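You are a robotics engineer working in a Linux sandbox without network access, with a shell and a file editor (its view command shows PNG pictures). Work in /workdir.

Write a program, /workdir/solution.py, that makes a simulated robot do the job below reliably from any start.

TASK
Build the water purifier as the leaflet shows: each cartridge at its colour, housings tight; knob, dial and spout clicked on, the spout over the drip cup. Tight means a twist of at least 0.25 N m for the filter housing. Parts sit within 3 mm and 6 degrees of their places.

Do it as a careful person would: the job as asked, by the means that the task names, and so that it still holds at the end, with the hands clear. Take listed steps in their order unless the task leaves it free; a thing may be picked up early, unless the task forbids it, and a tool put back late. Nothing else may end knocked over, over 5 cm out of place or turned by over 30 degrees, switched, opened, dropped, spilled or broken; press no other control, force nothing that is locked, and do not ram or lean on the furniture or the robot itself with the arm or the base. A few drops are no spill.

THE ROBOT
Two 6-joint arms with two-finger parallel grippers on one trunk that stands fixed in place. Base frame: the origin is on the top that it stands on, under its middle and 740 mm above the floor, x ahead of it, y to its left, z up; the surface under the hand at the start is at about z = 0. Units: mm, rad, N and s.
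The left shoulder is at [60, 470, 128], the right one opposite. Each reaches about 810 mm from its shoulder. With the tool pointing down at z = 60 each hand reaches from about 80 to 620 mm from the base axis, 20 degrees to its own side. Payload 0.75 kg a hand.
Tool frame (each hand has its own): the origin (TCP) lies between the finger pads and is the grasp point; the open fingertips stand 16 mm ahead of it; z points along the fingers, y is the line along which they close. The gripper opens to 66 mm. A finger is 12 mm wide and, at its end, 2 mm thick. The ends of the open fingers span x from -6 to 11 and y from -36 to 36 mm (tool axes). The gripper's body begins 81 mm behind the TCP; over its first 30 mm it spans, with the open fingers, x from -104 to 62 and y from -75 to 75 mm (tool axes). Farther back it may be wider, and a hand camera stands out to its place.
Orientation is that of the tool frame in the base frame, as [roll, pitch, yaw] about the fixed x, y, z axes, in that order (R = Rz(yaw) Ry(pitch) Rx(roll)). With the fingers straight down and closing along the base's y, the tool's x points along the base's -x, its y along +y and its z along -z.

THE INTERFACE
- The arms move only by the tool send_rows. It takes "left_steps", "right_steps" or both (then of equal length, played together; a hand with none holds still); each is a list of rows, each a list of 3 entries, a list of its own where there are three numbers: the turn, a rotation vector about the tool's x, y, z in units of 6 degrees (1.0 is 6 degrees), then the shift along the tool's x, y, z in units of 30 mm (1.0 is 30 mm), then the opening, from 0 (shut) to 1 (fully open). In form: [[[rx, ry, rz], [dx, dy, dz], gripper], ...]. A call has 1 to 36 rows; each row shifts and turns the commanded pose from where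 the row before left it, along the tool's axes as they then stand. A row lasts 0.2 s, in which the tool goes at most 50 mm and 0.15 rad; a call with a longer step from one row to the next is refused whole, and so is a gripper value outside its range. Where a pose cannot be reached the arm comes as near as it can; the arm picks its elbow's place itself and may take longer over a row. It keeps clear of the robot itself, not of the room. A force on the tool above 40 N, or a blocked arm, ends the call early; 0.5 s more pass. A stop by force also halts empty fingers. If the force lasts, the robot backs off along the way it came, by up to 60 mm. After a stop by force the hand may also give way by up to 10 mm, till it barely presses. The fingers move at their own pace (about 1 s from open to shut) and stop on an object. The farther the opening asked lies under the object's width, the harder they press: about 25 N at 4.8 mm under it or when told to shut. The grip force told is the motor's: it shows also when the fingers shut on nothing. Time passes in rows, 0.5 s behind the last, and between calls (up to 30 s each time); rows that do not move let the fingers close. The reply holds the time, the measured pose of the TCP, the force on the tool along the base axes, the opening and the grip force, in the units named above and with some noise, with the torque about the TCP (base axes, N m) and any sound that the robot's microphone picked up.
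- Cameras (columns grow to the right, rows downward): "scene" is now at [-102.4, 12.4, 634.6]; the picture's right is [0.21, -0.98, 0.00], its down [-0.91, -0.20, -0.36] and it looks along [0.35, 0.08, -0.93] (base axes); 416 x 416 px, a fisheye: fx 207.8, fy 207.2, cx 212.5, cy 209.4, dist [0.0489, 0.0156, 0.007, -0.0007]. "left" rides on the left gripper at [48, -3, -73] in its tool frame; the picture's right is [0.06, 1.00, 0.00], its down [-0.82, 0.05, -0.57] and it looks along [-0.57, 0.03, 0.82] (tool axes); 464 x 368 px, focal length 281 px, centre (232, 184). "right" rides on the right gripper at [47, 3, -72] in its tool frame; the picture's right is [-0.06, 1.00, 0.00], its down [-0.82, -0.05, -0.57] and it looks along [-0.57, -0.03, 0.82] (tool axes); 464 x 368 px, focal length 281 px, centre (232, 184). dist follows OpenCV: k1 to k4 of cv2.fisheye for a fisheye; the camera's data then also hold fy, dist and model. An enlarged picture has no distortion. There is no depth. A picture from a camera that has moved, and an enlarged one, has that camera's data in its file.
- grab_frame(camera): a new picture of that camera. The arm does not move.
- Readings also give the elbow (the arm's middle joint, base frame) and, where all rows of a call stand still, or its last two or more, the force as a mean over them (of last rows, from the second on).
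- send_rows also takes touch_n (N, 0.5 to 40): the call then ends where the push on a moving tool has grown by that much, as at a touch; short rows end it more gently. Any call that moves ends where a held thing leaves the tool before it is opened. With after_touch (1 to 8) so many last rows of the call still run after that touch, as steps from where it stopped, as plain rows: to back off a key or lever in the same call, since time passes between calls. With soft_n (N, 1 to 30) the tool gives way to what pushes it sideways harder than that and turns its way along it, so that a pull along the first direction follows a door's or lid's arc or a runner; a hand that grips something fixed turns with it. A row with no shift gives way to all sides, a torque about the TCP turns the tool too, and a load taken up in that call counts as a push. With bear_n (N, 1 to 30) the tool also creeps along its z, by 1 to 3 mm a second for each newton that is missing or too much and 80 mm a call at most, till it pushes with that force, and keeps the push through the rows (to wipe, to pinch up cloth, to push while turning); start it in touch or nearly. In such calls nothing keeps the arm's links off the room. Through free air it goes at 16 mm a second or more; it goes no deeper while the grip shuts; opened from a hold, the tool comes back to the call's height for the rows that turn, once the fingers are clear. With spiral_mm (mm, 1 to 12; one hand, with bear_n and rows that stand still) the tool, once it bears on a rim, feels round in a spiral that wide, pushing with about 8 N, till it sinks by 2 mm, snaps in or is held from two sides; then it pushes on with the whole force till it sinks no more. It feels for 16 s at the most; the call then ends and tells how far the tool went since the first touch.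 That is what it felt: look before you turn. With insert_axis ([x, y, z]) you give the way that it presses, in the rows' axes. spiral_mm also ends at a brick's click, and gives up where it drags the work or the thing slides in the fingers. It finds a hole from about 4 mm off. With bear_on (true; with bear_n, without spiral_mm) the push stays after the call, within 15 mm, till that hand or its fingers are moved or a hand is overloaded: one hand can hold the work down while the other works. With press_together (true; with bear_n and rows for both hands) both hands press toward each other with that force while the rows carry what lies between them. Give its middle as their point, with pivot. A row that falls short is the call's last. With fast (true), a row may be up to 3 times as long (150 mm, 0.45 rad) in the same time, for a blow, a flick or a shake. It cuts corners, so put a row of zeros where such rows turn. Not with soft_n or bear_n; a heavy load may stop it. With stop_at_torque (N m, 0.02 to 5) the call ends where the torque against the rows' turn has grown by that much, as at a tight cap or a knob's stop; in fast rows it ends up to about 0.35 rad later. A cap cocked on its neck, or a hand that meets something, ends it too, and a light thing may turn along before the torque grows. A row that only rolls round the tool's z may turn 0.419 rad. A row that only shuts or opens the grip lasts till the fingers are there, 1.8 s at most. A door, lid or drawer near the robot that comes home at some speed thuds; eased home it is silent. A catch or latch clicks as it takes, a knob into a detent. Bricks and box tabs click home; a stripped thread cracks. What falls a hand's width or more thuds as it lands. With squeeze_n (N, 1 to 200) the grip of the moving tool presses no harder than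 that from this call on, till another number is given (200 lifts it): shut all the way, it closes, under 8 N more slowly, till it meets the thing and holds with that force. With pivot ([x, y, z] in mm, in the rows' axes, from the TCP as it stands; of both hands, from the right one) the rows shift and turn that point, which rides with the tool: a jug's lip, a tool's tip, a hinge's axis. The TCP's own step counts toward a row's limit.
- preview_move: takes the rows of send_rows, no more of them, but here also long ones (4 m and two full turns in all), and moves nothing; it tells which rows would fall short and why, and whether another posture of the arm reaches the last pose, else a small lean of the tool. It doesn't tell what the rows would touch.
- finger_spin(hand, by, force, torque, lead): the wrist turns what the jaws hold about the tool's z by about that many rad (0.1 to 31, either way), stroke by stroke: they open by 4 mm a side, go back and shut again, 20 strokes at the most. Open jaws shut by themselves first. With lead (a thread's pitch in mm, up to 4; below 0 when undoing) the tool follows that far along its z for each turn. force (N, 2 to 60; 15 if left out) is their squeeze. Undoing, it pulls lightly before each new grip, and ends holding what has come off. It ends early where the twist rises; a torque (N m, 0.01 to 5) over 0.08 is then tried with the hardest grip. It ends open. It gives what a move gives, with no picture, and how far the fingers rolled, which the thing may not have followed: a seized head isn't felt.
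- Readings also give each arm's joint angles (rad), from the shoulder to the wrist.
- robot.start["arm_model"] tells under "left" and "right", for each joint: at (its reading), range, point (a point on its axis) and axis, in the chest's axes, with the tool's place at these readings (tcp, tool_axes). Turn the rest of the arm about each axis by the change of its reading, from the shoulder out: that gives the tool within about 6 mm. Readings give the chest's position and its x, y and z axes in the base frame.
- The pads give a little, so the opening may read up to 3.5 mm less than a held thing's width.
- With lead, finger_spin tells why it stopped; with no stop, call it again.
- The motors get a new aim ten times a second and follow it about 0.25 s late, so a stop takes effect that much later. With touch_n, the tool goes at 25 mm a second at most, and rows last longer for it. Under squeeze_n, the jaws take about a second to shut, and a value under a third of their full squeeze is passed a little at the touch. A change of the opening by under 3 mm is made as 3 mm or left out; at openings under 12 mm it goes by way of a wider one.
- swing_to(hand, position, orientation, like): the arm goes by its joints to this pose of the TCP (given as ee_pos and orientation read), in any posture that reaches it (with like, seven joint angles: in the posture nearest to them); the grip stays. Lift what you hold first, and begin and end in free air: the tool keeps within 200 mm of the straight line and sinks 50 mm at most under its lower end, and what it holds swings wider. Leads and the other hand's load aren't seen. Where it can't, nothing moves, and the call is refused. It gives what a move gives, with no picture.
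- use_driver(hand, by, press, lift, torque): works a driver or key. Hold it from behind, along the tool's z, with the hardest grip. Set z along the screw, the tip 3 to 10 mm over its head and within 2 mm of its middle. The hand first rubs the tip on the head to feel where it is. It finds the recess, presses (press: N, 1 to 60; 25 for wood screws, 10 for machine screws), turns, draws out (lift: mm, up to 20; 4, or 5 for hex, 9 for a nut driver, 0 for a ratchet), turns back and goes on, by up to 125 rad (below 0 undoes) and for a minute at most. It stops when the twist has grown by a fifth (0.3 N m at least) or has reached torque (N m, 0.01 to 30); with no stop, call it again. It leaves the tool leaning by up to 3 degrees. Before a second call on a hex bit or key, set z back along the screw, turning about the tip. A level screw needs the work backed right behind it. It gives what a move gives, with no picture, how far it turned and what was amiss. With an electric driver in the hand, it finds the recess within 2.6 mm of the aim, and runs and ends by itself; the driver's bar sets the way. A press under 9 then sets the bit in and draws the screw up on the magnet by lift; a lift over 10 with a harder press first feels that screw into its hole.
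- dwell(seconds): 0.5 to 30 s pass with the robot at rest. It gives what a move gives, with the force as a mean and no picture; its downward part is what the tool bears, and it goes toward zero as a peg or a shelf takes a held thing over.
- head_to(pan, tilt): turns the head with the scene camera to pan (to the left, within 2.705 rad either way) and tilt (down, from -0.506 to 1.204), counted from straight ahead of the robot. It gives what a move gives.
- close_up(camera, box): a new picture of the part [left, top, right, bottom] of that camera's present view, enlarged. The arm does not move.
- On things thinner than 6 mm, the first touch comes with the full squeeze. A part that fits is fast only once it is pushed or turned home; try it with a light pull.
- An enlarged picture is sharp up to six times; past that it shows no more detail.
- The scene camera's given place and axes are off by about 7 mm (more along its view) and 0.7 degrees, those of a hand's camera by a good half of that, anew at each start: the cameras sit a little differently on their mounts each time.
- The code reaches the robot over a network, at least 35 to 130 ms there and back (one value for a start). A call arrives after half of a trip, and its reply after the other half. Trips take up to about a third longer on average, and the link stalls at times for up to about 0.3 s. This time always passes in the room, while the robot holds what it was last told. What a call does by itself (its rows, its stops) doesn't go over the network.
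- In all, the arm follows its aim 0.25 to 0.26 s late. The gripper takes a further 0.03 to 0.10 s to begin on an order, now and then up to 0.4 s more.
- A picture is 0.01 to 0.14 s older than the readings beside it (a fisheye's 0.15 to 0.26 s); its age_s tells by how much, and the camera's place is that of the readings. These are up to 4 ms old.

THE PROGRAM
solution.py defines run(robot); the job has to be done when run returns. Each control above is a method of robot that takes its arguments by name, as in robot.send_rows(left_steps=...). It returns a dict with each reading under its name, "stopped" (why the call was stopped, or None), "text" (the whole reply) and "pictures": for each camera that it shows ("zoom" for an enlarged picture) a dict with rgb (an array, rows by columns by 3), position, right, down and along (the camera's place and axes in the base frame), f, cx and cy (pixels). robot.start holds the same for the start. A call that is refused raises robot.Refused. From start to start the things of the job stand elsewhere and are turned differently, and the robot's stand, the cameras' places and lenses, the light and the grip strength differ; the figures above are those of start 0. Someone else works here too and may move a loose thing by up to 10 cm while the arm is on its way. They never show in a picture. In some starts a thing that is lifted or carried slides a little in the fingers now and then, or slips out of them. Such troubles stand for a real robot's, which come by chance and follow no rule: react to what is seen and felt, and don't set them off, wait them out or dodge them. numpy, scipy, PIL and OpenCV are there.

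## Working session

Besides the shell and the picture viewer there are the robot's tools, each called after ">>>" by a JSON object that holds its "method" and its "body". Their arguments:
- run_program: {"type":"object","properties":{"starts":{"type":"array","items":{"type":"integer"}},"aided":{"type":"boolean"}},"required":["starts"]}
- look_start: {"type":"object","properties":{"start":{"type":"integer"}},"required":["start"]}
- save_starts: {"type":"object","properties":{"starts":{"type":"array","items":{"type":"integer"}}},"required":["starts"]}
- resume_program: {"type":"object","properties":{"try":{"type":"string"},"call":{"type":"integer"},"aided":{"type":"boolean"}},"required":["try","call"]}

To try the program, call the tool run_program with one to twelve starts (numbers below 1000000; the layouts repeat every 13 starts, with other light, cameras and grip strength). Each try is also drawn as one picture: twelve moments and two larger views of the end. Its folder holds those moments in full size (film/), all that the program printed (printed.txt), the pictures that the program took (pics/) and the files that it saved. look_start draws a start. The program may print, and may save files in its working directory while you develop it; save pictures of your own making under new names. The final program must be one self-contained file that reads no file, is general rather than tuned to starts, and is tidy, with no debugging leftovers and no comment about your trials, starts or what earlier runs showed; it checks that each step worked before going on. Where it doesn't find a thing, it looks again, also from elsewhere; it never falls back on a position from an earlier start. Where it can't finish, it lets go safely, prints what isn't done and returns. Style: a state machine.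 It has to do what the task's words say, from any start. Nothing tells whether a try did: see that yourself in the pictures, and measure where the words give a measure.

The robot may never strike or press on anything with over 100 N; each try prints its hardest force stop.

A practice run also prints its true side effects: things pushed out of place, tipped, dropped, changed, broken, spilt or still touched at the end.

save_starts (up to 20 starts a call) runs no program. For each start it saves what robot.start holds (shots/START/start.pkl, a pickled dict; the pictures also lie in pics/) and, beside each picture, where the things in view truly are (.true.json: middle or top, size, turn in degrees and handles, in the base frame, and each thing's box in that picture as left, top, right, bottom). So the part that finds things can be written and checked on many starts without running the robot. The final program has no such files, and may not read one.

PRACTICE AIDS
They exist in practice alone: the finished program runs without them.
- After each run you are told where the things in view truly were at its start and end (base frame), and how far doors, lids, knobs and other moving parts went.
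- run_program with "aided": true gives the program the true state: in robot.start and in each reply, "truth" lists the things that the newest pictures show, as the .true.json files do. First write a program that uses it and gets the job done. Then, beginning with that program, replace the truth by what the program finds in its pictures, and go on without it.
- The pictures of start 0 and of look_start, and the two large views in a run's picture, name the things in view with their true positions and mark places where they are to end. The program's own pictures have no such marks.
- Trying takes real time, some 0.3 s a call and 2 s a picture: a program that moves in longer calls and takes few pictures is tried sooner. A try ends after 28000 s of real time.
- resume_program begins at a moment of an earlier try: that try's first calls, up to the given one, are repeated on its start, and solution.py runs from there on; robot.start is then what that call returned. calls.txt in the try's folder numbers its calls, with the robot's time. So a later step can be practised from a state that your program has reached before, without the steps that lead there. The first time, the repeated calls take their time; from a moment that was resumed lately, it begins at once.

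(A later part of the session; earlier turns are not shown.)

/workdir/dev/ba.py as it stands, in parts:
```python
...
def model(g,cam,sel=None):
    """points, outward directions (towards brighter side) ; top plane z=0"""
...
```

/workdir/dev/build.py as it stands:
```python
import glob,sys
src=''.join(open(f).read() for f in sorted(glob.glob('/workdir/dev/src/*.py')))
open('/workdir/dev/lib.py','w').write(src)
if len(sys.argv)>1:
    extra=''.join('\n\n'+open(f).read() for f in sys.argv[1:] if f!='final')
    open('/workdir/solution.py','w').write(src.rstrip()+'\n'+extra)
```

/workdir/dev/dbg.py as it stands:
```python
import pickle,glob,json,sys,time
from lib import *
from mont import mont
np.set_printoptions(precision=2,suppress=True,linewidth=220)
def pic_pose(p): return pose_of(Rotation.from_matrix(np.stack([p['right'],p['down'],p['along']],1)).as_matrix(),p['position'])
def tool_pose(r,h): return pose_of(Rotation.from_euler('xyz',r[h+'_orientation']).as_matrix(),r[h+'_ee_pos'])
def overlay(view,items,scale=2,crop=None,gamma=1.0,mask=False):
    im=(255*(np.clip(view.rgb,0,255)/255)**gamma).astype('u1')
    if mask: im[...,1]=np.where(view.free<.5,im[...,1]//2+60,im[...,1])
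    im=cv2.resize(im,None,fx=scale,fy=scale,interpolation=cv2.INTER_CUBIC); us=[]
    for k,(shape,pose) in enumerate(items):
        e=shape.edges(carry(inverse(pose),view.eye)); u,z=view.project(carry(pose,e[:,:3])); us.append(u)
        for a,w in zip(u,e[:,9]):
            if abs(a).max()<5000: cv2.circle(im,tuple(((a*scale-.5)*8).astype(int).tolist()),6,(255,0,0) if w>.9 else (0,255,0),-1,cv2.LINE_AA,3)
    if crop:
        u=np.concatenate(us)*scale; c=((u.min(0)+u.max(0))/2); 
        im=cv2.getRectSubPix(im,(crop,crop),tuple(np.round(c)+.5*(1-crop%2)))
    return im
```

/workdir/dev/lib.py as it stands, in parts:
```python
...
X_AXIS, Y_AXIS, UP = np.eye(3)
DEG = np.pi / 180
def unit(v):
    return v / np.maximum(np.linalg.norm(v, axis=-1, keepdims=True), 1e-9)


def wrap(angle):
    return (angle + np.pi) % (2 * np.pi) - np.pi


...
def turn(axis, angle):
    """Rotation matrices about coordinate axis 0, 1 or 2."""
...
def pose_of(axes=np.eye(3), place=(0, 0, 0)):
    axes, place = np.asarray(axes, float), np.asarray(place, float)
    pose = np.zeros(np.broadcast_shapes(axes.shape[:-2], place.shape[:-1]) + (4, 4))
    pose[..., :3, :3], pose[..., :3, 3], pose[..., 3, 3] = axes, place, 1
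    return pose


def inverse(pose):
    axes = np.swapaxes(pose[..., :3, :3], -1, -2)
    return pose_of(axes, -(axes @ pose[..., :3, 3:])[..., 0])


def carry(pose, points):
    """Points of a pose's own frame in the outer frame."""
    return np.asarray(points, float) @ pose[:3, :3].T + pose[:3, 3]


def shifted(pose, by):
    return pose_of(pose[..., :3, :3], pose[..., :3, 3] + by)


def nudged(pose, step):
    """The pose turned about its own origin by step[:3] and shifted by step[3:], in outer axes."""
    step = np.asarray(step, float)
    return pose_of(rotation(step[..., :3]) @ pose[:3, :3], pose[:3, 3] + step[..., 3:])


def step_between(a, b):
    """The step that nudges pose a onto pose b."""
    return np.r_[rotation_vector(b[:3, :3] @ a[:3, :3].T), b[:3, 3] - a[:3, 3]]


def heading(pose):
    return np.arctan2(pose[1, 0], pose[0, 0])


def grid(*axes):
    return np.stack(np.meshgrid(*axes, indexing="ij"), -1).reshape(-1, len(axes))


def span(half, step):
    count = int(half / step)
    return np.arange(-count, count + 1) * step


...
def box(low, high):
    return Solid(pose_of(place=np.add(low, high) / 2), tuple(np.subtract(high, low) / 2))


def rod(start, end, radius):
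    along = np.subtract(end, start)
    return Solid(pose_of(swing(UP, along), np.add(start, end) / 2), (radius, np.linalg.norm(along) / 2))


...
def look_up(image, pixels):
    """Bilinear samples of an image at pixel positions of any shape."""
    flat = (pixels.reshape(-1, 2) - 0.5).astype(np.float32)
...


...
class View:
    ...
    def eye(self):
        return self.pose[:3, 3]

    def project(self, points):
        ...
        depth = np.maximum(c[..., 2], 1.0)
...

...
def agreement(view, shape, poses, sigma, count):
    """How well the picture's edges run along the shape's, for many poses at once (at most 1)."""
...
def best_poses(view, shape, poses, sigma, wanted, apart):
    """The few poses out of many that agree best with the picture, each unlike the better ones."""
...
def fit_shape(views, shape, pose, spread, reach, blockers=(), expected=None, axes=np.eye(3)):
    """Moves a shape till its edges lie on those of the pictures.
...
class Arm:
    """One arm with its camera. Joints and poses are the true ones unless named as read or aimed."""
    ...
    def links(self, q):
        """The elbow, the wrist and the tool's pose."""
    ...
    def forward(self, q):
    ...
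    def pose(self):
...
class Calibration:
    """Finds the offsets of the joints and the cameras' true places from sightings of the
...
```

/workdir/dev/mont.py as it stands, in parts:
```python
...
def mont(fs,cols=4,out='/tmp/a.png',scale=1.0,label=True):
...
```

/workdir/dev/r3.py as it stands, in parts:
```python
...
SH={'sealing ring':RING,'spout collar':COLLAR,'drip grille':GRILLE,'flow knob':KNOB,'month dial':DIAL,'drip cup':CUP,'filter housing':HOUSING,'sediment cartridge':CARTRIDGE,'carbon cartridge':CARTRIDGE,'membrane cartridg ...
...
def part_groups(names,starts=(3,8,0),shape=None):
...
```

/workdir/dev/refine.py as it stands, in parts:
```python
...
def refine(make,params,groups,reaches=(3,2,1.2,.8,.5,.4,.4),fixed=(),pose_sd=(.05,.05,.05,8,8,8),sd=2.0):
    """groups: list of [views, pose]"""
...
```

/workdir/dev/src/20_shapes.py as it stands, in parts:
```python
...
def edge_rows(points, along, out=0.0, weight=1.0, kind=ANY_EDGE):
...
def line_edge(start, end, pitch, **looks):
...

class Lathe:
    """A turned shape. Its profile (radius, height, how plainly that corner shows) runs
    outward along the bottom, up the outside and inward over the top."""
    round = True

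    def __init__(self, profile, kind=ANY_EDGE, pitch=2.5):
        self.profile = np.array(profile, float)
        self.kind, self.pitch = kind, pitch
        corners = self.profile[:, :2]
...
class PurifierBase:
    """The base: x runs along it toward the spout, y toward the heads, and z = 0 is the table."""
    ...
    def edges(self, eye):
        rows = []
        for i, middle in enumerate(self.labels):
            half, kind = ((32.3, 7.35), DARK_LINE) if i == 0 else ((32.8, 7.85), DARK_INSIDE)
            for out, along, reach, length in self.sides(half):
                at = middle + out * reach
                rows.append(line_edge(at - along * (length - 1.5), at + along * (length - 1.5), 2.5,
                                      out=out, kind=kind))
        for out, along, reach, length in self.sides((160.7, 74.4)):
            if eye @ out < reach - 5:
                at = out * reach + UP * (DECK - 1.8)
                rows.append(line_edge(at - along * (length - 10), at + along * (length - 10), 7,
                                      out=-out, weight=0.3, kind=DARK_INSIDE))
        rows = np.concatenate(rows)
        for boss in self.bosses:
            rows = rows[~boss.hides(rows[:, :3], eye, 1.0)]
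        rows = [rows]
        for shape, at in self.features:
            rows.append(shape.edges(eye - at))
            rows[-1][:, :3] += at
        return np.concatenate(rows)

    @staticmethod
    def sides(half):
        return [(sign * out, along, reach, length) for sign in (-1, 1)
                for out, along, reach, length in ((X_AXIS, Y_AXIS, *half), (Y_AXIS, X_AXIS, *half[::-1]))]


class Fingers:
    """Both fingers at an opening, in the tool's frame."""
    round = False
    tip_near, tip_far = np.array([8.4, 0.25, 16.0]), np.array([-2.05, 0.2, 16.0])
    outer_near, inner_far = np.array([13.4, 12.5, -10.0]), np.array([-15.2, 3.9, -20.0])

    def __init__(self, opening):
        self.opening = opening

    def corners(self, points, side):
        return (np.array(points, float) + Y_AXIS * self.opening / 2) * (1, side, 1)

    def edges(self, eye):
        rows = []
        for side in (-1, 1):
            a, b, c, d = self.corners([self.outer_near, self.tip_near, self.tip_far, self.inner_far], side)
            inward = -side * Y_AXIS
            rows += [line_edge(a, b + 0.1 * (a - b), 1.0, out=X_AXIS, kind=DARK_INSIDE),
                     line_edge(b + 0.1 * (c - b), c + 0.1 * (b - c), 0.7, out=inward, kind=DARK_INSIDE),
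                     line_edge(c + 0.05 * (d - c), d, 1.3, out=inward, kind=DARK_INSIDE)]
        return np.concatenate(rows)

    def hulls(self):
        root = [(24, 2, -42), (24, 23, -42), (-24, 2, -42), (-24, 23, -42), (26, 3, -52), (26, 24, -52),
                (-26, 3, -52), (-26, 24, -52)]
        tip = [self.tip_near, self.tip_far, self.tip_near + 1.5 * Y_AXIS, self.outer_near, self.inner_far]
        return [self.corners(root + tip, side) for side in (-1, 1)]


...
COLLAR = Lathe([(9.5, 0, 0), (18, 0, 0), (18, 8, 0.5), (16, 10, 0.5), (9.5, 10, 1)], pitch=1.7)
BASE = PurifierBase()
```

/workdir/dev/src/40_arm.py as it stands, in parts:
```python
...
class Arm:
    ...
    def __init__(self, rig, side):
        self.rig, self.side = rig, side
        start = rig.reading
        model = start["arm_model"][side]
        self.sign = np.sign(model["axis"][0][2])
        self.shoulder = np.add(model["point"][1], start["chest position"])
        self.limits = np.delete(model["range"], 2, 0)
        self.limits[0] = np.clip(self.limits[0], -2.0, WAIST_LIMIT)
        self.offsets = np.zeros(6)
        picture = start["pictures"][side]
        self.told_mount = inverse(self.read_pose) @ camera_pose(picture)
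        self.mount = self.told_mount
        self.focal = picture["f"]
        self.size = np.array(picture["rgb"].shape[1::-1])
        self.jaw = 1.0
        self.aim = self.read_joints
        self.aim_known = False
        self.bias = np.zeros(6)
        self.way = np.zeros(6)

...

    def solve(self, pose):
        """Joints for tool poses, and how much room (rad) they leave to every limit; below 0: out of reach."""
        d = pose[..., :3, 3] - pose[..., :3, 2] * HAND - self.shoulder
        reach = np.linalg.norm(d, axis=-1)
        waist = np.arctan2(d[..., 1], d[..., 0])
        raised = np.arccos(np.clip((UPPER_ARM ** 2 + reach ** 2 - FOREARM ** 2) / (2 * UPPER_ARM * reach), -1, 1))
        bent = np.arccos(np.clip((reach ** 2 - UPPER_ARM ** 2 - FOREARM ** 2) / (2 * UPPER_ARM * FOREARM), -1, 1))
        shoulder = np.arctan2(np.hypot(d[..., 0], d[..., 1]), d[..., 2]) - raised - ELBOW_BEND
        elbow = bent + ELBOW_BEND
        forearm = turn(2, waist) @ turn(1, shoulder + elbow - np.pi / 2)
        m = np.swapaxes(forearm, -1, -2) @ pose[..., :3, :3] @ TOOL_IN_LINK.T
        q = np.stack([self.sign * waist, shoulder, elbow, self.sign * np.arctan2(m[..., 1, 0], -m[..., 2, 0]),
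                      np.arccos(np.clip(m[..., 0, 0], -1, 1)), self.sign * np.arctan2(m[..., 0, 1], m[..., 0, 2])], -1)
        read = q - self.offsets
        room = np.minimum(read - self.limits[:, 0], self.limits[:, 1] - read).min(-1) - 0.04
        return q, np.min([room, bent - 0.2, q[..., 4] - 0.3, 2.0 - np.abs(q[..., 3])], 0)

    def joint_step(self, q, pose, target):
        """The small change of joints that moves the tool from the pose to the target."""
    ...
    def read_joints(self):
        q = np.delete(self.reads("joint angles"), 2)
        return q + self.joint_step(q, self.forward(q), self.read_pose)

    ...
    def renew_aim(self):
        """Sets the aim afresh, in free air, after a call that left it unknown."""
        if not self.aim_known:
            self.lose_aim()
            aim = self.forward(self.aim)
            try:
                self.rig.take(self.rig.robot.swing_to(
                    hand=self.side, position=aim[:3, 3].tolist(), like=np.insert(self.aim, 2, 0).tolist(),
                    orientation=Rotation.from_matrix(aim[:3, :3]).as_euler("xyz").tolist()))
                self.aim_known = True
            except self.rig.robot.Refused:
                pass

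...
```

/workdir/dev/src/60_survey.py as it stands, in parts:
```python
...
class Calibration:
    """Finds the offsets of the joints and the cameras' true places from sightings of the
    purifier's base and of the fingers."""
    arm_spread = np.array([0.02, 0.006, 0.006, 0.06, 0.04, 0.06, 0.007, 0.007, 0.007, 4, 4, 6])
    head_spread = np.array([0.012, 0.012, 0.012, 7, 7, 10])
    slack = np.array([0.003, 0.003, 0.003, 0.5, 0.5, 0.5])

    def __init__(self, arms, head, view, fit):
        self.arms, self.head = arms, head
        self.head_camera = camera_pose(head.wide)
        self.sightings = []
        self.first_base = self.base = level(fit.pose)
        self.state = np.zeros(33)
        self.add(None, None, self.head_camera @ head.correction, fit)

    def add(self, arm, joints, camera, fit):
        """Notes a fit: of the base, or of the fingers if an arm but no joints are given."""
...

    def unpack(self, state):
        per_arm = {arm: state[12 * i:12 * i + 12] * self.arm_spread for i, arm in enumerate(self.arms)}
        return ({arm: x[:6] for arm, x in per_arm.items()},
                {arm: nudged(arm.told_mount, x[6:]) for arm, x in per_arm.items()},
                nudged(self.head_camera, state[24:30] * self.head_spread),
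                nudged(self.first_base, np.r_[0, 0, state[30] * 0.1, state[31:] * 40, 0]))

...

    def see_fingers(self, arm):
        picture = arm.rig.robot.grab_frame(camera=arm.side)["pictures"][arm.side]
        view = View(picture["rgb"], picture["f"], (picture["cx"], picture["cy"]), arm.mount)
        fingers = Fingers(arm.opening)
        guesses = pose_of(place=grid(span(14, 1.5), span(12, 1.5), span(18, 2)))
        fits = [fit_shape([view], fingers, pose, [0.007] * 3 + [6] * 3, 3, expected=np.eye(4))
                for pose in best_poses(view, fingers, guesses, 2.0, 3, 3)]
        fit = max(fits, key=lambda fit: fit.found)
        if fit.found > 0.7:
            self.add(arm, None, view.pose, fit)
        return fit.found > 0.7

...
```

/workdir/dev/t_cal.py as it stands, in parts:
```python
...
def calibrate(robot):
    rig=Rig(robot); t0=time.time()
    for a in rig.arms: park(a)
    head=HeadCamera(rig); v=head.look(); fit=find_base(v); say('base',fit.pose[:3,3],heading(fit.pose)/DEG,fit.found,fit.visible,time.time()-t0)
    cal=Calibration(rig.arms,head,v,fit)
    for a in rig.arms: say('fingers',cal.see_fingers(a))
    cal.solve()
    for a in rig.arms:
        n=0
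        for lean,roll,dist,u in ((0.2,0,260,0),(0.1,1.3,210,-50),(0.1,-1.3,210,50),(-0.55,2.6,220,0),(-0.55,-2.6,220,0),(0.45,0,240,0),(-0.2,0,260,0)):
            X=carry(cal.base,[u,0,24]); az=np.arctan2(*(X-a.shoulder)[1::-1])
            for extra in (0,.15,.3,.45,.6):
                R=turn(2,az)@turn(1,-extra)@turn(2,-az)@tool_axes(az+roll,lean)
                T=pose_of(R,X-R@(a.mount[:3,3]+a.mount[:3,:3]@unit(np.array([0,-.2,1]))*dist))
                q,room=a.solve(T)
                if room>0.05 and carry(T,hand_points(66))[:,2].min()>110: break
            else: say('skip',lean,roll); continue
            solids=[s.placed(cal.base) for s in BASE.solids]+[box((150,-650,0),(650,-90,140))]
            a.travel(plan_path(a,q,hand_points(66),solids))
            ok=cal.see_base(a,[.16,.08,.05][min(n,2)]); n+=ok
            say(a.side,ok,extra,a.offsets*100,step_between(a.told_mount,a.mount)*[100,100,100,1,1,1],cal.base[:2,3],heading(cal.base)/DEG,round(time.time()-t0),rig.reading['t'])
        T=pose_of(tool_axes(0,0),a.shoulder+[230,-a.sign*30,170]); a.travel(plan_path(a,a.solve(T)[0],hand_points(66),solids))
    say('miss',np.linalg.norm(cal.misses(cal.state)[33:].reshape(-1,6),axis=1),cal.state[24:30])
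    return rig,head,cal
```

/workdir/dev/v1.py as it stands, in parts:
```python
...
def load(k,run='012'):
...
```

```bash
cd /workdir/dev; cat > k2.py <<'EOF'
from r3 import *
import lib
D=pickle.load(open('/tmp/k1.pkl','rb'))
class FakeRig:
    def __init__(s,start): s.reading=start; s.arms=[Arm(s,'left'),Arm(s,'right')]
def fk(arm,q,x,ex):
    q=q+x[:6]
    e,w,T=arm.links(q); h=lambda p,o:np.hypot(*(p-arm.shoulder)[:2])-np.hypot(*(o-arm.shoulder)[:2])
    com=T[:3,3]-T[:3,2]*110; S=arm.shoulder
    t1=(0.9*h(com,S)+0.8*h((e+w)/2,S)+0.8*h(e,S)*.7)/1000; t2=(0.9*h(com,e)+0.8*h((e+w)/2,e))/1000; t4=0.9*h(com,w)/1000
    q=q+np.array([0,ex[0]*t1,ex[1]*t2,0,ex[2]*t4,0])+ex[6:12]*(q-[0.6,0.2,1.4,0,1.3,0])
    T=arm.forward(q); 
    return shifted(T,ex[3:6])
def run(k,side,exsd,verbose=False):
    arm=FakeRig(pickle.load(open(f'/workdir/shots/{k}/start.pkl','rb'))).arms[side=='right']
    S=[s for s in D[k] if s[0]==side and s[4].found>.6]
    W=[]
    for _,n,q,cam,fit,T in S:
        lever=np.eye(6); lever[3:,:3]=-np.cross(np.eye(3),fit.pose[:3,3]-carry(cam,UP*150))
        doubt=np.linalg.inv(fit.information/4+np.diag([1,1,1,1e-4,1e-4,1e-4]))
        if q is not None: doubt+=lever@np.diag(Calibration.slack**2)@lever.T
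        if n not in('base','fingers'): doubt+=np.diag([1,1,1,.1,.1,1.])
        W.append(np.linalg.inv(np.linalg.cholesky(doubt)))
    def res(z,raw=False):
        x=z[:12]*Calibration.arm_spread; ex=z[12:24]*exsd; mount=nudged(arm.told_mount,x[6:]); r=[z]; rr=[]
        for (_,n,q,cam,fit,T),w in zip(S,W):
            if n=='base': T=nudged(T,np.r_[0,0,z[24]*.005,z[25:27]*.3,0])
            rel=inverse(mount) if q is None else inverse(fk(arm,q,x,ex)@mount)@T
            m=step_between(fit.pose,cam@rel)
            if n not in('base','fingers'): m[:3]=0
            rr.append(m); m=w@m; r.append(m/(1+m@m/40)**.3)
        return np.array(rr) if raw else np.concatenate(r)
    o=least_squares(res,np.zeros(27),max_nfev=15); rr=res(o.x,True)
    print(k,side,'cost %.0f n %d'%(o.cost,len(S)),'rms',np.sqrt((rr[1:]**2).mean(0))*[1000,1000,1000,1,1,1],'off',o.x[:6]*Calibration.arm_spread[:6]*1000,'ex',(o.x[12:24]*exsd*([1000]*3+[1]*3+[1000]*6))[exsd>0])
for name,exsd in (('none',[0]*12),('sag',[.03,.03,.1]+[0]*9),('shoulder',[0]*3+[4,4,4]+[0]*6),('gain',[0]*6+[.02]*6),):
    print(name)
    for k in D:
        for side in ('left','right'): run(k,side,np.array(exsd,float))
EOF
time python3 k2.py
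```

```text
none
0 left cost 145 n 19 rms [7.1  2.09 1.38 1.07 2.02 2.12] off [ 15.91  13.84 -11.9  -62.63  23.59  16.79] ex []
0 right cost 48 n 18 rms [4.84 3.25 0.81 1.2  1.01 0.78] off [ 21.33  -0.53   2.68 -53.93 -13.29 -77.65] ex []
3 left cost 88 n 26 rms [8.2  5.33 1.52 0.9  0.96 1.49] off [-2.52 -4.52 -0.37 16.91 -1.95  2.04] ex []
3 right cost 65 n 16 rms [4.41 4.47 2.03 1.17 1.33 1.34] off [-14.94  -3.32  -4.58  22.03  24.06  17.94] ex []
8 left cost 36 n 20 rms [6.28 2.15 1.3  0.8  0.54 1.01] off [ 20.59   5.33   1.16 -46.6  -14.84  38.87] ex []
8 right cost 111 n 14 rms [6.81 5.78 2.77 2.07 2.21 1.55] off [-14.6    7.2   -9.43  -3.91  39.93  -1.64] ex []
sag
0 left cost 128 n 19 rms [7.91 2.07 1.14 1.   2.05 1.68] off [ 15.02  23.62 -15.83 -61.64  24.97  14.86] ex [-13.15   1.8   77.16]
0 right cost 46 n 18 rms [4.71 3.29 0.85 1.19 0.96 0.65] off [ 21.08  -5.26   4.07 -53.61 -14.77 -78.4 ] ex [ 4.2   1.58 31.95]
3 left cost 75 n 26 rms [8.21 4.93 1.66 0.87 0.93 1.47] off [ -2.57 -11.11   3.38  17.27  -3.88   2.1 ] ex [  8.73  -2.21 -53.72]
3 right cost 60 n 16 rms [4.22 4.45 2.01 1.19 1.34 0.95] off [-14.26   6.36  -7.27  21.01  26.54  19.91] ex [ -9.62  -1.95 -45.66]
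8 left cost 36 n 20 rms [6.34 2.07 1.29 0.8  0.55 1.07] off [ 20.61   7.39   0.82 -46.58 -14.52  38.91] ex [-2.22 -1.18 -7.43]
8 right cost 108 n 14 rms [6.49 5.76 2.84 1.94 2.19 1.91] off [-14.7    7.    -9.77  -4.02  38.62  -1.56] ex [-1.7   6.58 22.7 ]
shoulder
0 left cost 26 n 19 rms [5.07 3.02 0.91 0.48 0.33 1.3 ] off [ 19.6    3.6    0.83 -61.99  26.92  10.62] ex [ 6.05 -2.45 -0.28]
0 right cost 30 n 18 rms [4.55 1.49 0.43 0.98 0.56 0.68] off [ 17.    -0.33   2.23 -56.24 -14.21 -78.63] ex [-2.41  1.39  0.17]
3 left cost 35 n 26 rms [5.67 5.47 1.59 0.29 0.48 1.12] off [ -4.7   -0.05 -10.12  16.42  -2.81   4.44] ex [-4.    1.7  -1.64]
3 right cost 49 n 16 rms [4.83 4.7  1.71 0.84 1.33 1.04] off [-11.33  -6.67  -6.09  19.92  33.65  16.01] ex [ 2.64  1.1  -1.69]
8 left cost 23 n 20 rms [5.27 1.4  1.28 0.44 0.44 0.92] off [ 16.     7.07   3.02 -48.31 -16.83  39.12] ex [-1.5  -1.81  1.5 ]
8 right cost 25 n 14 rms [7.59 2.66 1.69 0.56 0.92 0.5 ] off [-3.08  2.13 -4.92 -0.8  47.13 -0.26] ex [ 7.69 -0.28 -0.77]
gain
0 left cost 53 n 19 rms [8.71 2.63 1.17 0.81 0.59 1.55] off [ 16.32  14.17 -10.48 -61.02  21.61   5.75] ex [-13.84 -17.48  -7.01   4.85  -7.24  -1.9 ]
0 right cost 45 n 18 rms [4.66 3.16 0.79 1.09 1.06 0.57] off [ 21.14  -2.6    3.13 -53.5  -13.03 -79.57] ex [-0.58  6.14  1.78 -0.18 -1.96 -0.55]
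3 left cost 53 n 26 rms [8.06 4.91 2.14 0.72 0.73 1.35] off [-3.41 -6.71  4.26 17.5  -5.45  3.72] ex [ 7.96  5.86  0.34 -0.42  3.09 -1.32]
3 right cost 53 n 16 rms [4.85 4.47 2.07 1.03 1.42 0.82] off [-13.79  -0.39  -5.28  19.35  24.44  13.52] ex [-3.6  -9.38 -2.75 24.24  1.66 -2.4 ]
8 left cost 32 n 20 rms [5.94 2.09 1.19 0.72 0.61 1.03] off [ 20.9    7.47  -3.96 -46.72 -11.7   38.99] ex [-0.46  4.35  4.46 -2.48  1.81 -0.54]
8 right cost 73 n 14 rms [4.93 7.46 2.6  1.48 1.37 1.46] off [-8.08  5.38 -0.37 -8.14 32.79 -5.31] ex [-12.54 -17.47 -12.2   23.31  -3.96  -2.52]
real	0m18.600s
user	0m18.667s
sys	0m0.060s
```

```bash
cd /workdir/dev; python3 - <<'EOF'
p='src/40_arm.py'; s=open(p).read()
s=s.replace('''        self.shoulder = np.add(model["point"][1], start["chest position"])
''','''        self.shoulder = self.told_shoulder = np.add(model["point"][1], start["chest position"])
''')
s=s.replace('''    def solve(self, pose):''','''    def told(self, q):
        """The tool's pose as the robot reckons it from read joints."""
        return shifted(self.forward(q), self.told_shoulder - self.shoulder)

    def solve(self, pose):''')
s=s.replace("self.joint_step(q, self.forward(q), self.read_pose)","self.joint_step(q, self.told(q), self.read_pose)")
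s=s.replace("aim = self.forward(self.aim)","aim = self.told(self.aim)")
open(p,'w').write(s)
p='src/60_survey.py'; s=open(p).read()
s=s.replace("0.007, 0.007, 0.007, 4, 4, 6])","0.007, 0.007, 0.007, 4, 4, 6, 4, 2.5, 1.5])")
s=s.replace("self.state = np.zeros(33)","self.state = np.zeros(39)")
a=s.index("    def unpack"); b=s.index("    def see_fingers")
s=s[:a]+'''    def apply(self, state):
        for i, arm in enumerate(self.arms):
            x = state[15 * i:15 * i + 15] * self.arm_spread
            arm.offsets, arm.mount, arm.shoulder = x[:6], nudged(arm.told_mount, x[6:12]), arm.told_shoulder + x[12:]
        self.head.correction = inverse(self.head_camera) @ nudged(self.head_camera, state[30:36] * self.head_spread)
        self.base = nudged(self.first_base, np.r_[0, 0, state[36] * 0.1, state[37:] * 40, 0])

    def misses(self, state):
        self.apply(state)
        misses = [state]
        for arm, joints, camera, seen, whiten in self.sightings:
            if arm is None:
                relative = inverse(self.head_camera @ self.head.correction) @ self.base
            elif joints is None:
                relative = inverse(arm.mount)
            else:
                relative = inverse(arm.forward(joints + arm.offsets) @ arm.mount) @ self.base
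            miss = whiten @ step_between(seen, camera @ relative)
            misses.append(miss / (1 + miss @ miss / 40) ** 0.3)
        return np.concatenate(misses)

    def solve(self):
        self.state = least_squares(self.misses, self.state, max_nfev=12).x
        self.apply(self.state)

'''+s[b:]
open(p,'w').write(s)
s=open('t_cal.py').read().replace("[33:]","[39:]").replace("cal.state[24:30]","cal.state[30:36],[a.shoulder-a.told_shoulder for a in rig.arms]"); open('t_cal.py','w').write(s)
EOF
python3 build.py; cat > k3.py <<'EOF'
from dbg import *
st=pickle.load(open('/workdir/shots/0/start.pkl','rb')); print(np.array(st['arm_model']['right']['range']).T)
SL,SR=np.array([60,470]),np.array([60,-470])
def truth(k):
    out={}
    for f in glob.glob(f'/workdir/shots/{k}/pics/*.true.json'):
        j=json.load(open(f)); j=j if isinstance(j,list) else j.get('things',j)
        for t in j: out[(t['name'],tuple(t['centre']))]=t
    return list(out.values())
if __name__=='__main__':
  for k in range(13):
    T=truth(k); b=[t for t in T if 'base' in t['name']][0]; B=pose_of(turn(2,b['yaw']*DEG),[*b['centre'][:2],0])
    f=lambda p:'%3d/%2d %3d/%2d'%(np.linalg.norm(p[:2]-SL),np.degrees(np.arctan2(470-p[1],p[0]-60)),np.linalg.norm(p[:2]-SR),np.degrees(np.arctan2(470+p[1],p[0]-60)))
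    print(k,b['centre'][:2],b['yaw'],' | '.join(f(carry(B,p)) for p in BASE.heads+[BASE.dial_post,BASE.knob_post,BASE.seat,BASE.stub]))
EOF
python3 k3.py
```

```text
[[-3.05 -1.82  0.    0.03 -3.05 -1.83 -3.05]
 [ 3.05  1.22  0.    3.11  3.05  2.2   3.05]]
0 [273.0, 33.0] 156.0 598/59 521/54 | 532/64 511/63 | 472/71 515/73 | 556/52 598/55 | 420/63 592/71 | 374/72 594/78 | 425/78 529/81
1 [243.0, -9.0] 87.0 608/76 375/67 | 528/73 456/71 | 450/70 537/73 | 635/69 408/57 | 488/62 556/65 | 422/58 622/68 | 382/66 609/75
2 [301.0, -5.0] -94.0 460/51 643/63 | 526/58 566/60 | 596/62 491/56 | 412/60 618/70 | 556/69 462/65 | 626/71 398/60 | 660/66 429/51
3 [274.0, 54.0] 13.0 418/77 540/79 | 426/65 578/72 | 450/55 625/65 | 496/77 469/76 | 522/58 562/61 | 542/51 620/56 | 483/46 673/60
4 [368.0, -38.0] -89.0 519/49 645/58 | 586/54 576/53 | 657/58 512/47 | 473/56 606/64 | 617/64 465/55 | 688/66 414/48 | 722/61 461/41
5 [401.0, -55.0] -103.0 581/46 655/52 | 631/52 580/48 | 688/58 508/44 | 517/51 627/58 | 632/62 474/52 | 695/66 413/47 | 742/62 447/39
6 [387.0, -44.0] -82.0 525/48 645/57 | 597/53 583/52 | 672/56 528/45 | 486/56 597/63 | 638/62 472/51 | 710/64 431/44 | 739/59 486/38
7 [266.0, 8.0] -170.0 576/55 566/54 | 547/63 510/61 | 530/72 462/69 | 506/52 623/60 | 453/70 533/73 | 456/79 496/80 | 525/80 430/78
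8 [265.0, 42.0] -179.0 561/55 576/56 | 519/62 532/63 | 488/71 499/72 | 498/50 641/60 | 415/68 575/74 | 404/78 550/81 | 471/80 481/80
9 [327.0, -36.0] 3.0 500/72 486/72 | 527/63 522/63 | 566/55 568/56 | 576/74 414/68 | 632/59 506/51 | 661/53 563/46 | 607/49 616/50
10 [305.0, 68.0] -3.0 384/69 593/77 | 424/59 613/69 | 476/50 644/62 | 457/73 517/75 | 534/56 572/59 | 573/50 617/53 | 528/45 678/56
11 [357.0, -3.0] -100.0 507/46 673/58 | 560/53 595/55 | 621/58 520/51 | 446/52 648/64 | 569/64 492/59 | 635/67 427/55 | 678/62 456/47
12 [424.0, -43.0] 98.0 719/61 462/41 | 642/58 514/49 | 565/55 573/55 | 751/55 529/37 | 608/48 625/50 | 543/45 670/55 | 500/51 630/60
```

```bash
cd /workdir/dev; cat > r4.py <<'EOF'
from r3 import *
G=part_groups(['sealing ring'],(3,))[:2]+part_groups(['carbon cartridge'],(3,))[1:]+part_groups(['filter housing'],(3,))
for g in G: print(g[2],round(g[3],2),carry(g[1],UP*SH[g[2]].height/2)-g[4]['centre'],g[4]['yaw'],np.arctan2(*g[1][1::-1,2])/DEG)
mont([overlay(g[0][0],[(SH[g[2]],g[1])],1) for g in G][:8],4,scale=.85)
EOF
python3 r4.py
```

```text
sealing ring 0.75 [ 2.92 -4.13 -1.93] -90.0 149.0336917715865
sealing ring 0.75 [ 2.42 -2.61 -0.66] -90.0 -163.9272286951197
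carbon cartridge 0.9 [-2.65 -1.22 -0.77] -13.0 167.79443430662062
filter housing 0.7 [-1.9  -4.96 -0.24] -42.0 -42.234287473945756
filter housing 0.69 [-3.81 -4.39 -1.15] -80.0 -163.52571610153512
filter housing 0.65 [-3.66 -4.83 -0.92] -80.0 -175.85432709256696
filter housing 0.72 [-6.42 -4.39  1.42] -131.0 -131.7746005954902
filter housing 0.65 [-5.45 -5.38 -0.53] -131.0 -131.5307021672154
```

View /tmp/a.png

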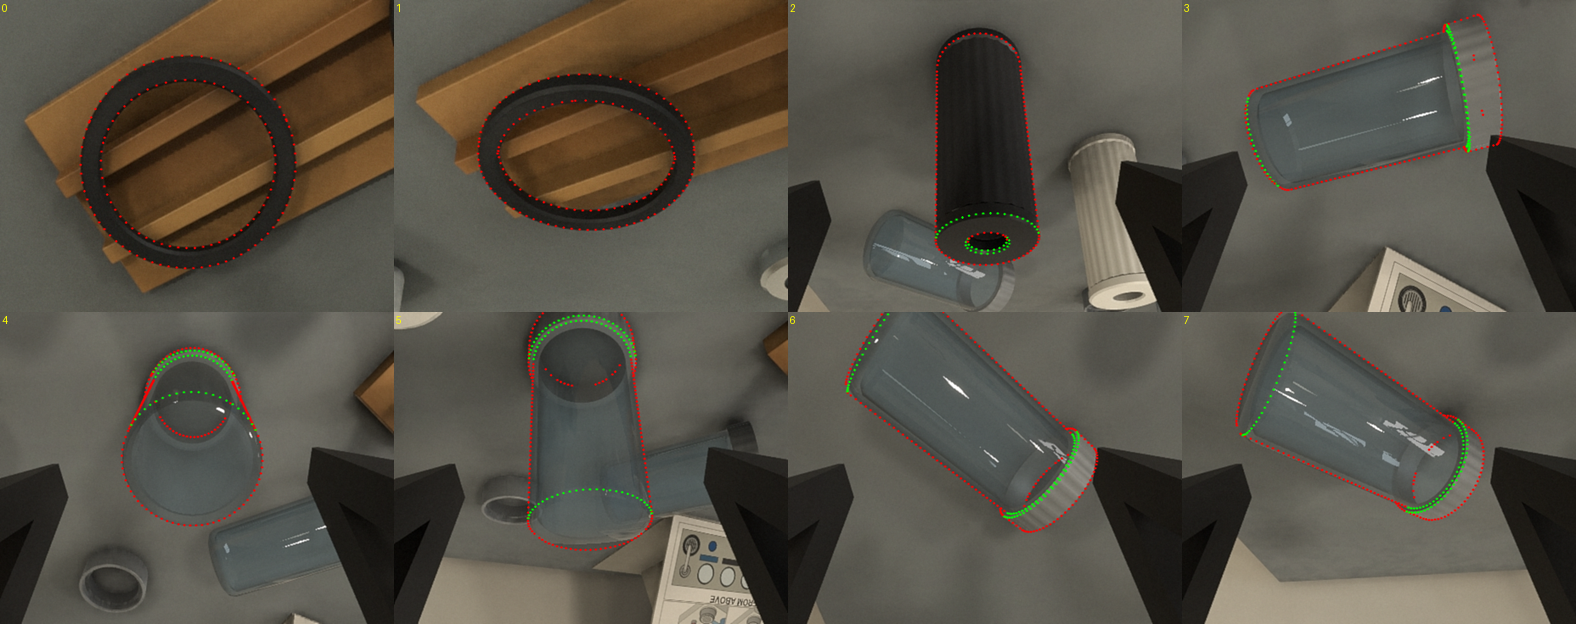

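```bash
cd /workdir/dev; python3 - <<'EOF'
p='src/20_shapes.py'; s=open(p).read()
a=s.index('class Fingers')
s=s[:a]+'''class SwanNeck:
    """The spout: a socket about z, and a tube that rises from it, arches along x and points down again."""
    round = False

    def __init__(self, socket, tube=6.0, top=119.0, reach=67.0, bend=18.0, mouth=72.0):
        self.socket, self.tube, self.reach = socket, tube, reach
        self.height = top + tube
        arc = np.linspace(0, np.pi / 2, 9)
        corner = np.stack([-np.cos(arc), 0 * arc, np.sin(arc)], 1) * bend + (bend, 0, top - bend)
        line = np.vstack([(0, 0, socket.height), corner, corner[::-1] * (-1, 1, 1) + (reach, 0, 0), (reach, 0, mouth)])
        run = np.r_[0, np.cumsum(np.linalg.norm(np.diff(line, axis=0), axis=1))]
        self.middle = np.stack([np.interp(np.linspace(0, run[-1], 90), run, c) for c in line.T], 1)
        self.solids = socket.solids + [rod(line[a], line[b], tube + 1) for a, b in
                                       ((0, 1), (1, 5), (5, 9), (9, 10), (10, 14), (14, 18), (18, 19))]

    def edges(self, eye):
        along = unit(np.gradient(self.middle, axis=0))
        out = np.cross(along, unit(eye - self.middle))
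        plain = np.linalg.norm(out, axis=1) > 0.3
        rows = [edge_rows(self.middle + side * self.tube * unit(out), along)[plain] for side in (-1, 1)]
        rows = np.concatenate(rows + [self.socket.edges(eye)])
        sight = unit(eye - rows[:, :3])[:, None]
        gap = self.middle - rows[:, None, :3]
        ahead = (gap * sight).sum(-1)
        behind_tube = (ahead > 2) & ((gap ** 2).sum(-1) - ahead ** 2 < (self.tube - 0.6) ** 2)
        return rows[~behind_tube.any(1)]


'''+s[a:]
s=s.replace("BASE = PurifierBase()","SPOUT = SwanNeck(Lathe([(0, 0, 0), (11, 0, 0), (11, 20, 0.5), (6, 20, -1), (0, 20, 0)], pitch=2))\nBASE = PurifierBase()")
open(p,'w').write(s)
EOF
python3 build.py; cat > r5.py <<'EOF'
from r3 import *
def make(p):
    g=type('P',(),p); return SwanNeck(Lathe([(0,0,0),(g.r,0,0),(g.r,g.h-g.c,.5),(g.r2,g.h,.5),(6,g.h,-1),(0,g.h,0)],pitch=2),g.tube,g.top,g.reach,g.bend,g.mouth)
p=dict(r=11,h=20,c=1,r2=10,tube=6,top=119,reach=67,bend=18,mouth=72)
G=[]
for k in (3,8,0):
    d=load(k); vs=[v for n,X,w,z in d['views'] if 'swan' in n for v in (w,)]; t=[t for t in d['truth'] if 'swan' in t['name']][0]
    P=[]
    for s in (1,-1):
        R=turn(2,t['yaw']*DEG+s*np.pi/2)@turn(1,4*DEG); T=pose_of(R,np.array(t['centre'])-R@[31,0,62.5]); P+=[shifted(np.array([T]*289),grid(span(12,1.5),span(12,1.5),[0]))]
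    f=max([fit_shape(vs,make(p),T,[.03]*3+[4]*3,4) for T in best_poses(vs[1],make(p),np.concatenate(P),2.,4,3)],key=lambda f:f.found)
    print(f.found,wrap(heading(f.pose)-t['yaw']*DEG)/DEG,f.pose[:3,3],f.pose[:3,:3].T@UP/DEG); G.append([vs,f.pose])
p=refine(make,p,G,reaches=(6,5,4,3,2,1.5,1,1),fixed=('top',),sd=5)
for g in G: print(g[1][:3,3],g[1][:3,:3].T@UP/DEG)
mont([overlay(v,[(make(p),g[1])],2,crop=500) for g in G for v in g[0]],3)
EOF
python3 r5.py
```

```text
0.4239347989647559 -87.76786124784581 [ 366.71 -157.61   11.66] [-5.73  0.99 57.  ]
0.3661265676657364 -84.15607048149572 [ 283.66 -168.13   14.66] [-4.16 -0.83 57.14]
0.43117009966271463 -87.36817938822716 [ 352.12 -146.59   15.87] [-5.01 -2.01 57.04]
found 0.44 r=10.72(0.10) h=22.76(0.48) c=0.68(0.67) r2=10.65(0.13) tube=4.22(0.03) reach=68.02(0.15) bend=20.58(0.32) mouth=70.12(1.55)
[ 366.57 -157.54   13.26] [-6.07 -0.84 56.97]
[ 281.48 -170.65   15.24] [-3.63 -0.84 57.17]
[ 352.11 -146.51   14.91] [-5.44 -0.97 57.03]
```

View /tmp/a.png

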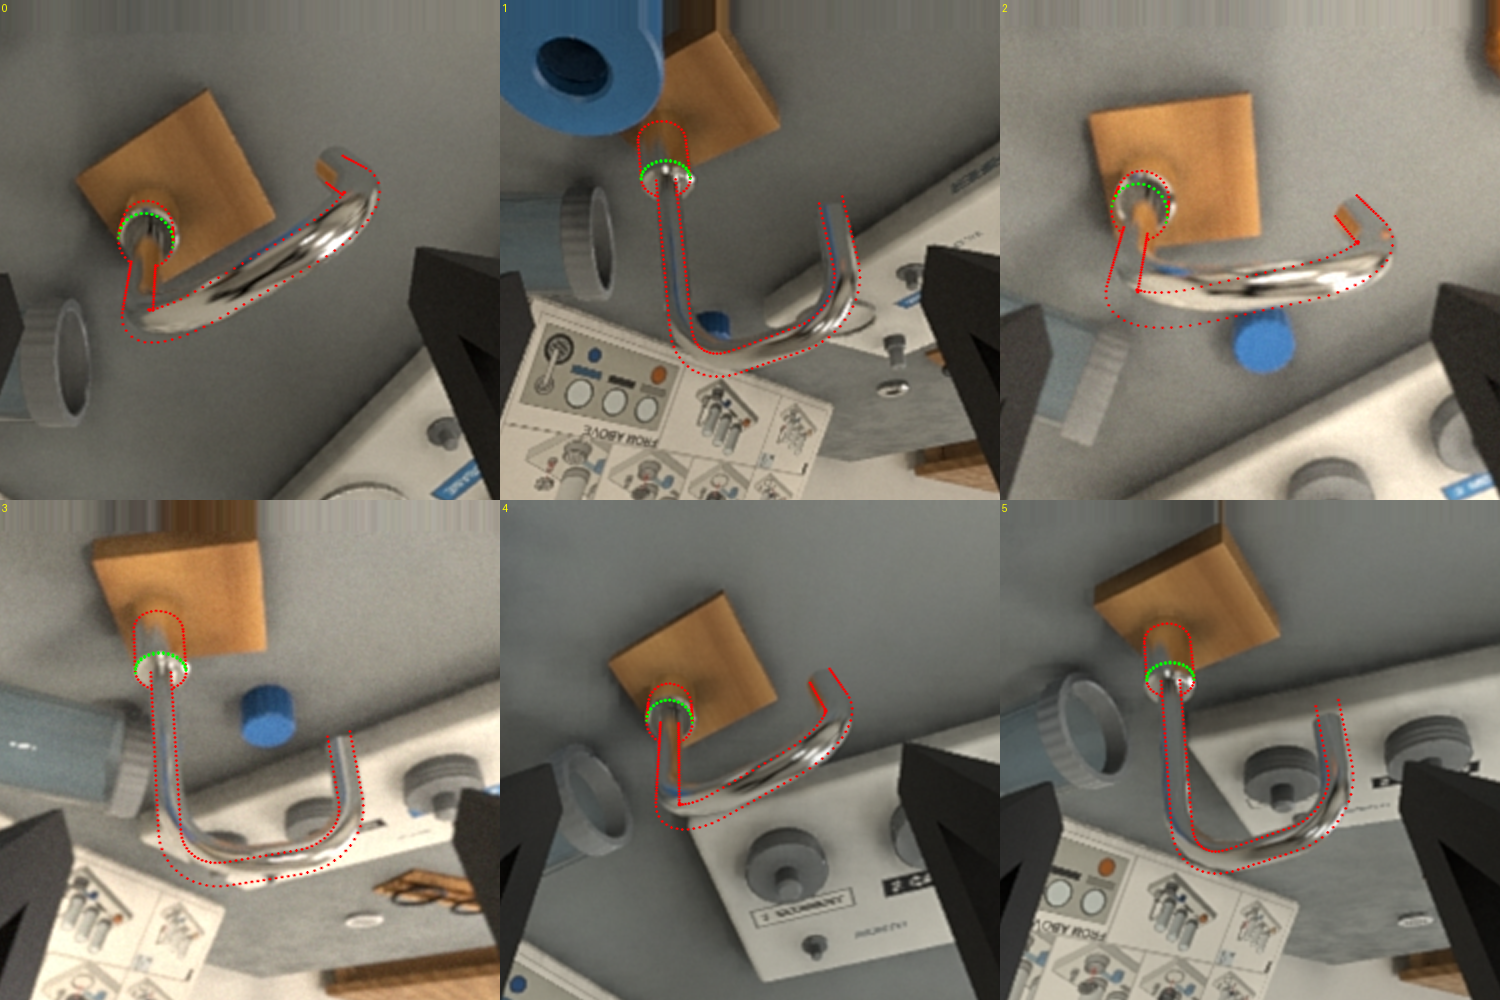

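```bash
cd /workdir/dev; cat > r5.py <<'EOF'
from r3 import *
def make(p):
    g=type('P',(),p); return SwanNeck(Lathe([(0,0,0),(g.r,0,0),(g.r,g.h-g.c,.5),(g.r2,g.h,.5),(5,g.h,-1),(0,g.h,0)],pitch=2),g.tube,g.top,g.reach,g.bend,g.mouth)
p=dict(r=11,h=24,c=1,r2=10,tube=5,top=118,reach=68,bend=24,mouth=74)
G=[]
for k in (3,8,0):
    d=load(k); vs=[v for n,X,w,z in d['views'] if 'swan' in n for v in (w,)]; t=[t for t in d['truth'] if 'swan' in t['name']][0]
    R=turn(2,t['yaw']*DEG-np.pi/2)@turn(1,4*DEG); T=pose_of(R,np.array(t['centre'])-R@[31,0,62.5]); g=grid(span(10,1),span(10,1),span(3,1.5)); P=shifted(np.array([T]*len(g)),g)
    sc=sum(agreement(v,make(p),P,1.5,150) for v in vs)
    f=fit_shape(vs,make(p),P[sc.argmax()],[.015]*3+[3]*3,2)
    print(g[sc.argmax()],f.found,wrap(heading(f.pose)-t['yaw']*DEG)/DEG,f.pose[:3,3],f.pose[:3,:3].T@UP/DEG); G.append([vs,f.pose])
p=refine(make,p,G,reaches=(3,2,2,1.5,1,1),fixed=('tube','r','c','r2'),sd=5,pose_sd=(.01,.01,.02,3,3,3))
for g in G: print(g[1][:3,3],g[1][:3,:3].T@UP/DEG)
mont([overlay(v,[(make(p),g[1])],2.5,crop=500) for g in G for v in g[0]],3)
EOF
python3 r5.py
```

```text
[ 0. -4.  3.] 0.5271018248416208 -88.61919939898175 [ 365.31 -157.73   14.99] [-5.07  0.1  57.07]
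[-3.  2.  3.] 0.4023202669034188 -88.55846540999283 [ 278.34 -172.76   16.58] [-2.77  0.32 57.23]
[ 6.  10.   1.5] 0.4479546027382738 -88.37502923998483 [ 356.38 -142.86   13.96] [-5.04  0.08 57.07]
found 0.46 h=24.97(0.60) top=118.87(0.67) reach=67.54(0.15) bend=24.01(0.32) mouth=72.41(1.55)
[ 365.58 -157.75   14.43] [-5.47  0.08 57.03]
[ 278.77 -172.38   15.45] [-2.67  0.75 57.23]
[ 356.93 -142.56   13.39] [-5.52 -0.04 57.03]
```

View /tmp/a.png

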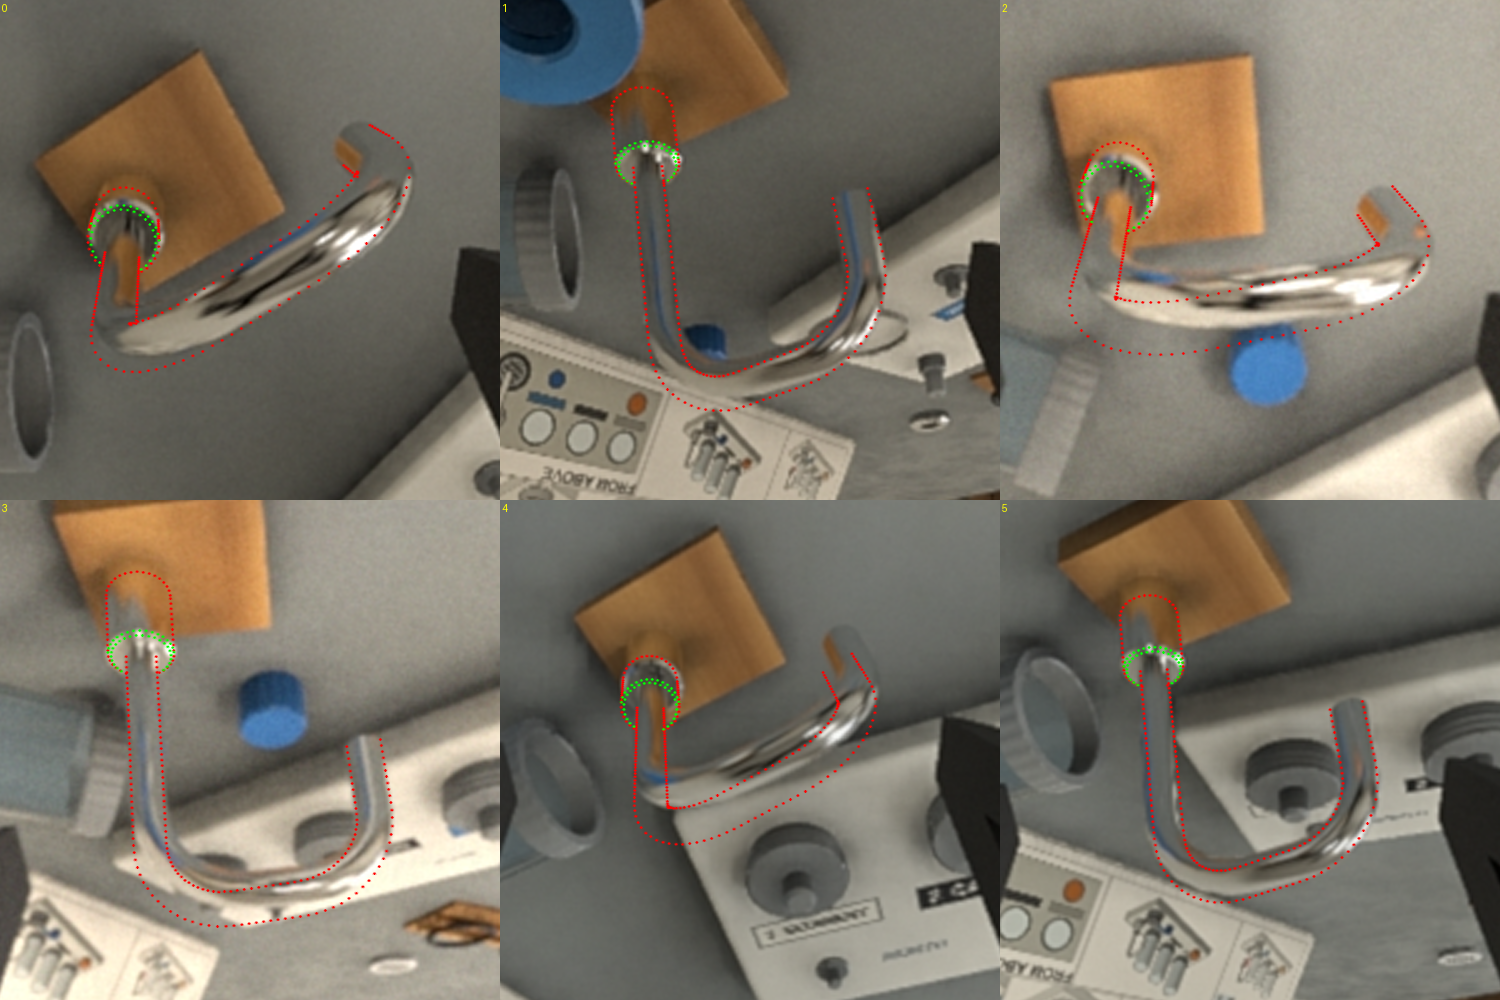

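```bash
cd /workdir/dev; python3 - <<'EOF'
p='src/20_shapes.py'; s=open(p).read()
a=s.index('class SwanNeck')
s=s[:a]+'''class Slab:
    """A square-edged block that lies on z = 0."""
    round = False

    def __init__(self, half_length, half_width, height, pitch=2.5):
        self.half, self.height, self.pitch = (half_length, half_width), height, pitch
        self.solids = [box((-half_length, -half_width, 0), (half_length, half_width, height))]

    def edges(self, eye):
        rows = []
        for out, along, reach, length in sides(self.half):
            ends = [out * reach + sign * along * length for sign in (-1, 1)]
            facing = eye @ out > reach
            rows.append(line_edge(*(ends + UP * self.height), self.pitch, weight=0.5 if facing else 1.0))
            if facing:
                rows.append(line_edge(*ends, self.pitch, weight=0.5))
        return np.concatenate(rows)


'''+s[a:]
a=s.index("    @staticmethod\n    def sides"); b=s.index("class Slab")
s=s[:a].rstrip()+"\n\n\n"+s[b:]
s=s.replace("self.sides(","sides(")
s=s.replace("class Lathe:",'''def sides(half):
    """Of a rectangle's sides: the outward and the lengthwise direction, the distance and the half length."""
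    return [(sign * out, along, reach, length) for sign in (-1, 1)
            for out, along, reach, length in ((X_AXIS, Y_AXIS, *half), (Y_AXIS, X_AXIS, *half[::-1]))]


class Lathe:''')
open(p,'w').write(s)
EOF
python3 build.py; cat > r6.py <<'EOF'
from r3 import *
make=lambda p: Slab(p['a'],p['b'],p['h'])
p=dict(a=25,b=25,h=12); G=[]; TT=[]
for k in (3,8,0):
    d=load(k); vs=[v for n,X,w,z in d['views'] if 'swan' in n for v in (w,)]; t=[t for t in d['truth'] if 'swan' in t['name']][0]
    R=turn(2,t['yaw']*DEG-np.pi/2); T=pose_of(R,np.array(t['centre'])*[1,1,0]-R@[31,0,0]); g=grid(span(14,1),span(14,1),[0]); P=shifted(np.array([T]*len(g)),g)
    sc=sum(agreement(v,make(p),P,2.5,100) for v in vs); G.append([vs,P[sc.argmax()]]); TT.append(T)
p=refine(make,p,G,reaches=(6,4,3,2,2,1.5,1,1),sd=5,pose_sd=(.005,.005,.05,4,4,1.5))
ims=[]
for g,T in zip(G,TT):
    print(inverse(T)@g[1][:,3],wrap(heading(g[1])-heading(T))/DEG)
    xz=grid(np.arange(145,0,-.25),np.arange(-25,95,.25)).reshape(580,480,2); P=np.stack([xz[...,1],0*xz[...,0],xz[...,0]],-1)
    v=g[0][1]; im=look_up(v.rgb,v.project(carry(g[1],P))[0]); im=(255*(im/255)**.7).astype('u1')
    for x in range(-20,95,10): im[::4,(x+25)*4]=(255,0,0) if x==0 else (0,255,0)
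    for z in range(10,145,10): im[(145-z)*4,::4]=(255,0,0) if z%50==0 else (0,255,0)
    ims.append(im)
mont(ims,3)
EOF
python3 r6.py
```

```text
found 0.65 a=27.49(0.12) b=28.06(0.09) h=10.52(0.36)
[13.15  4.08 -1.35  1.  ] -0.21380277194686223
[ 9.72  0.58 -0.95  1.  ] -0.8205075674202368
[13.12 -5.87  2.68  1.  ] 0.979625216566801
```

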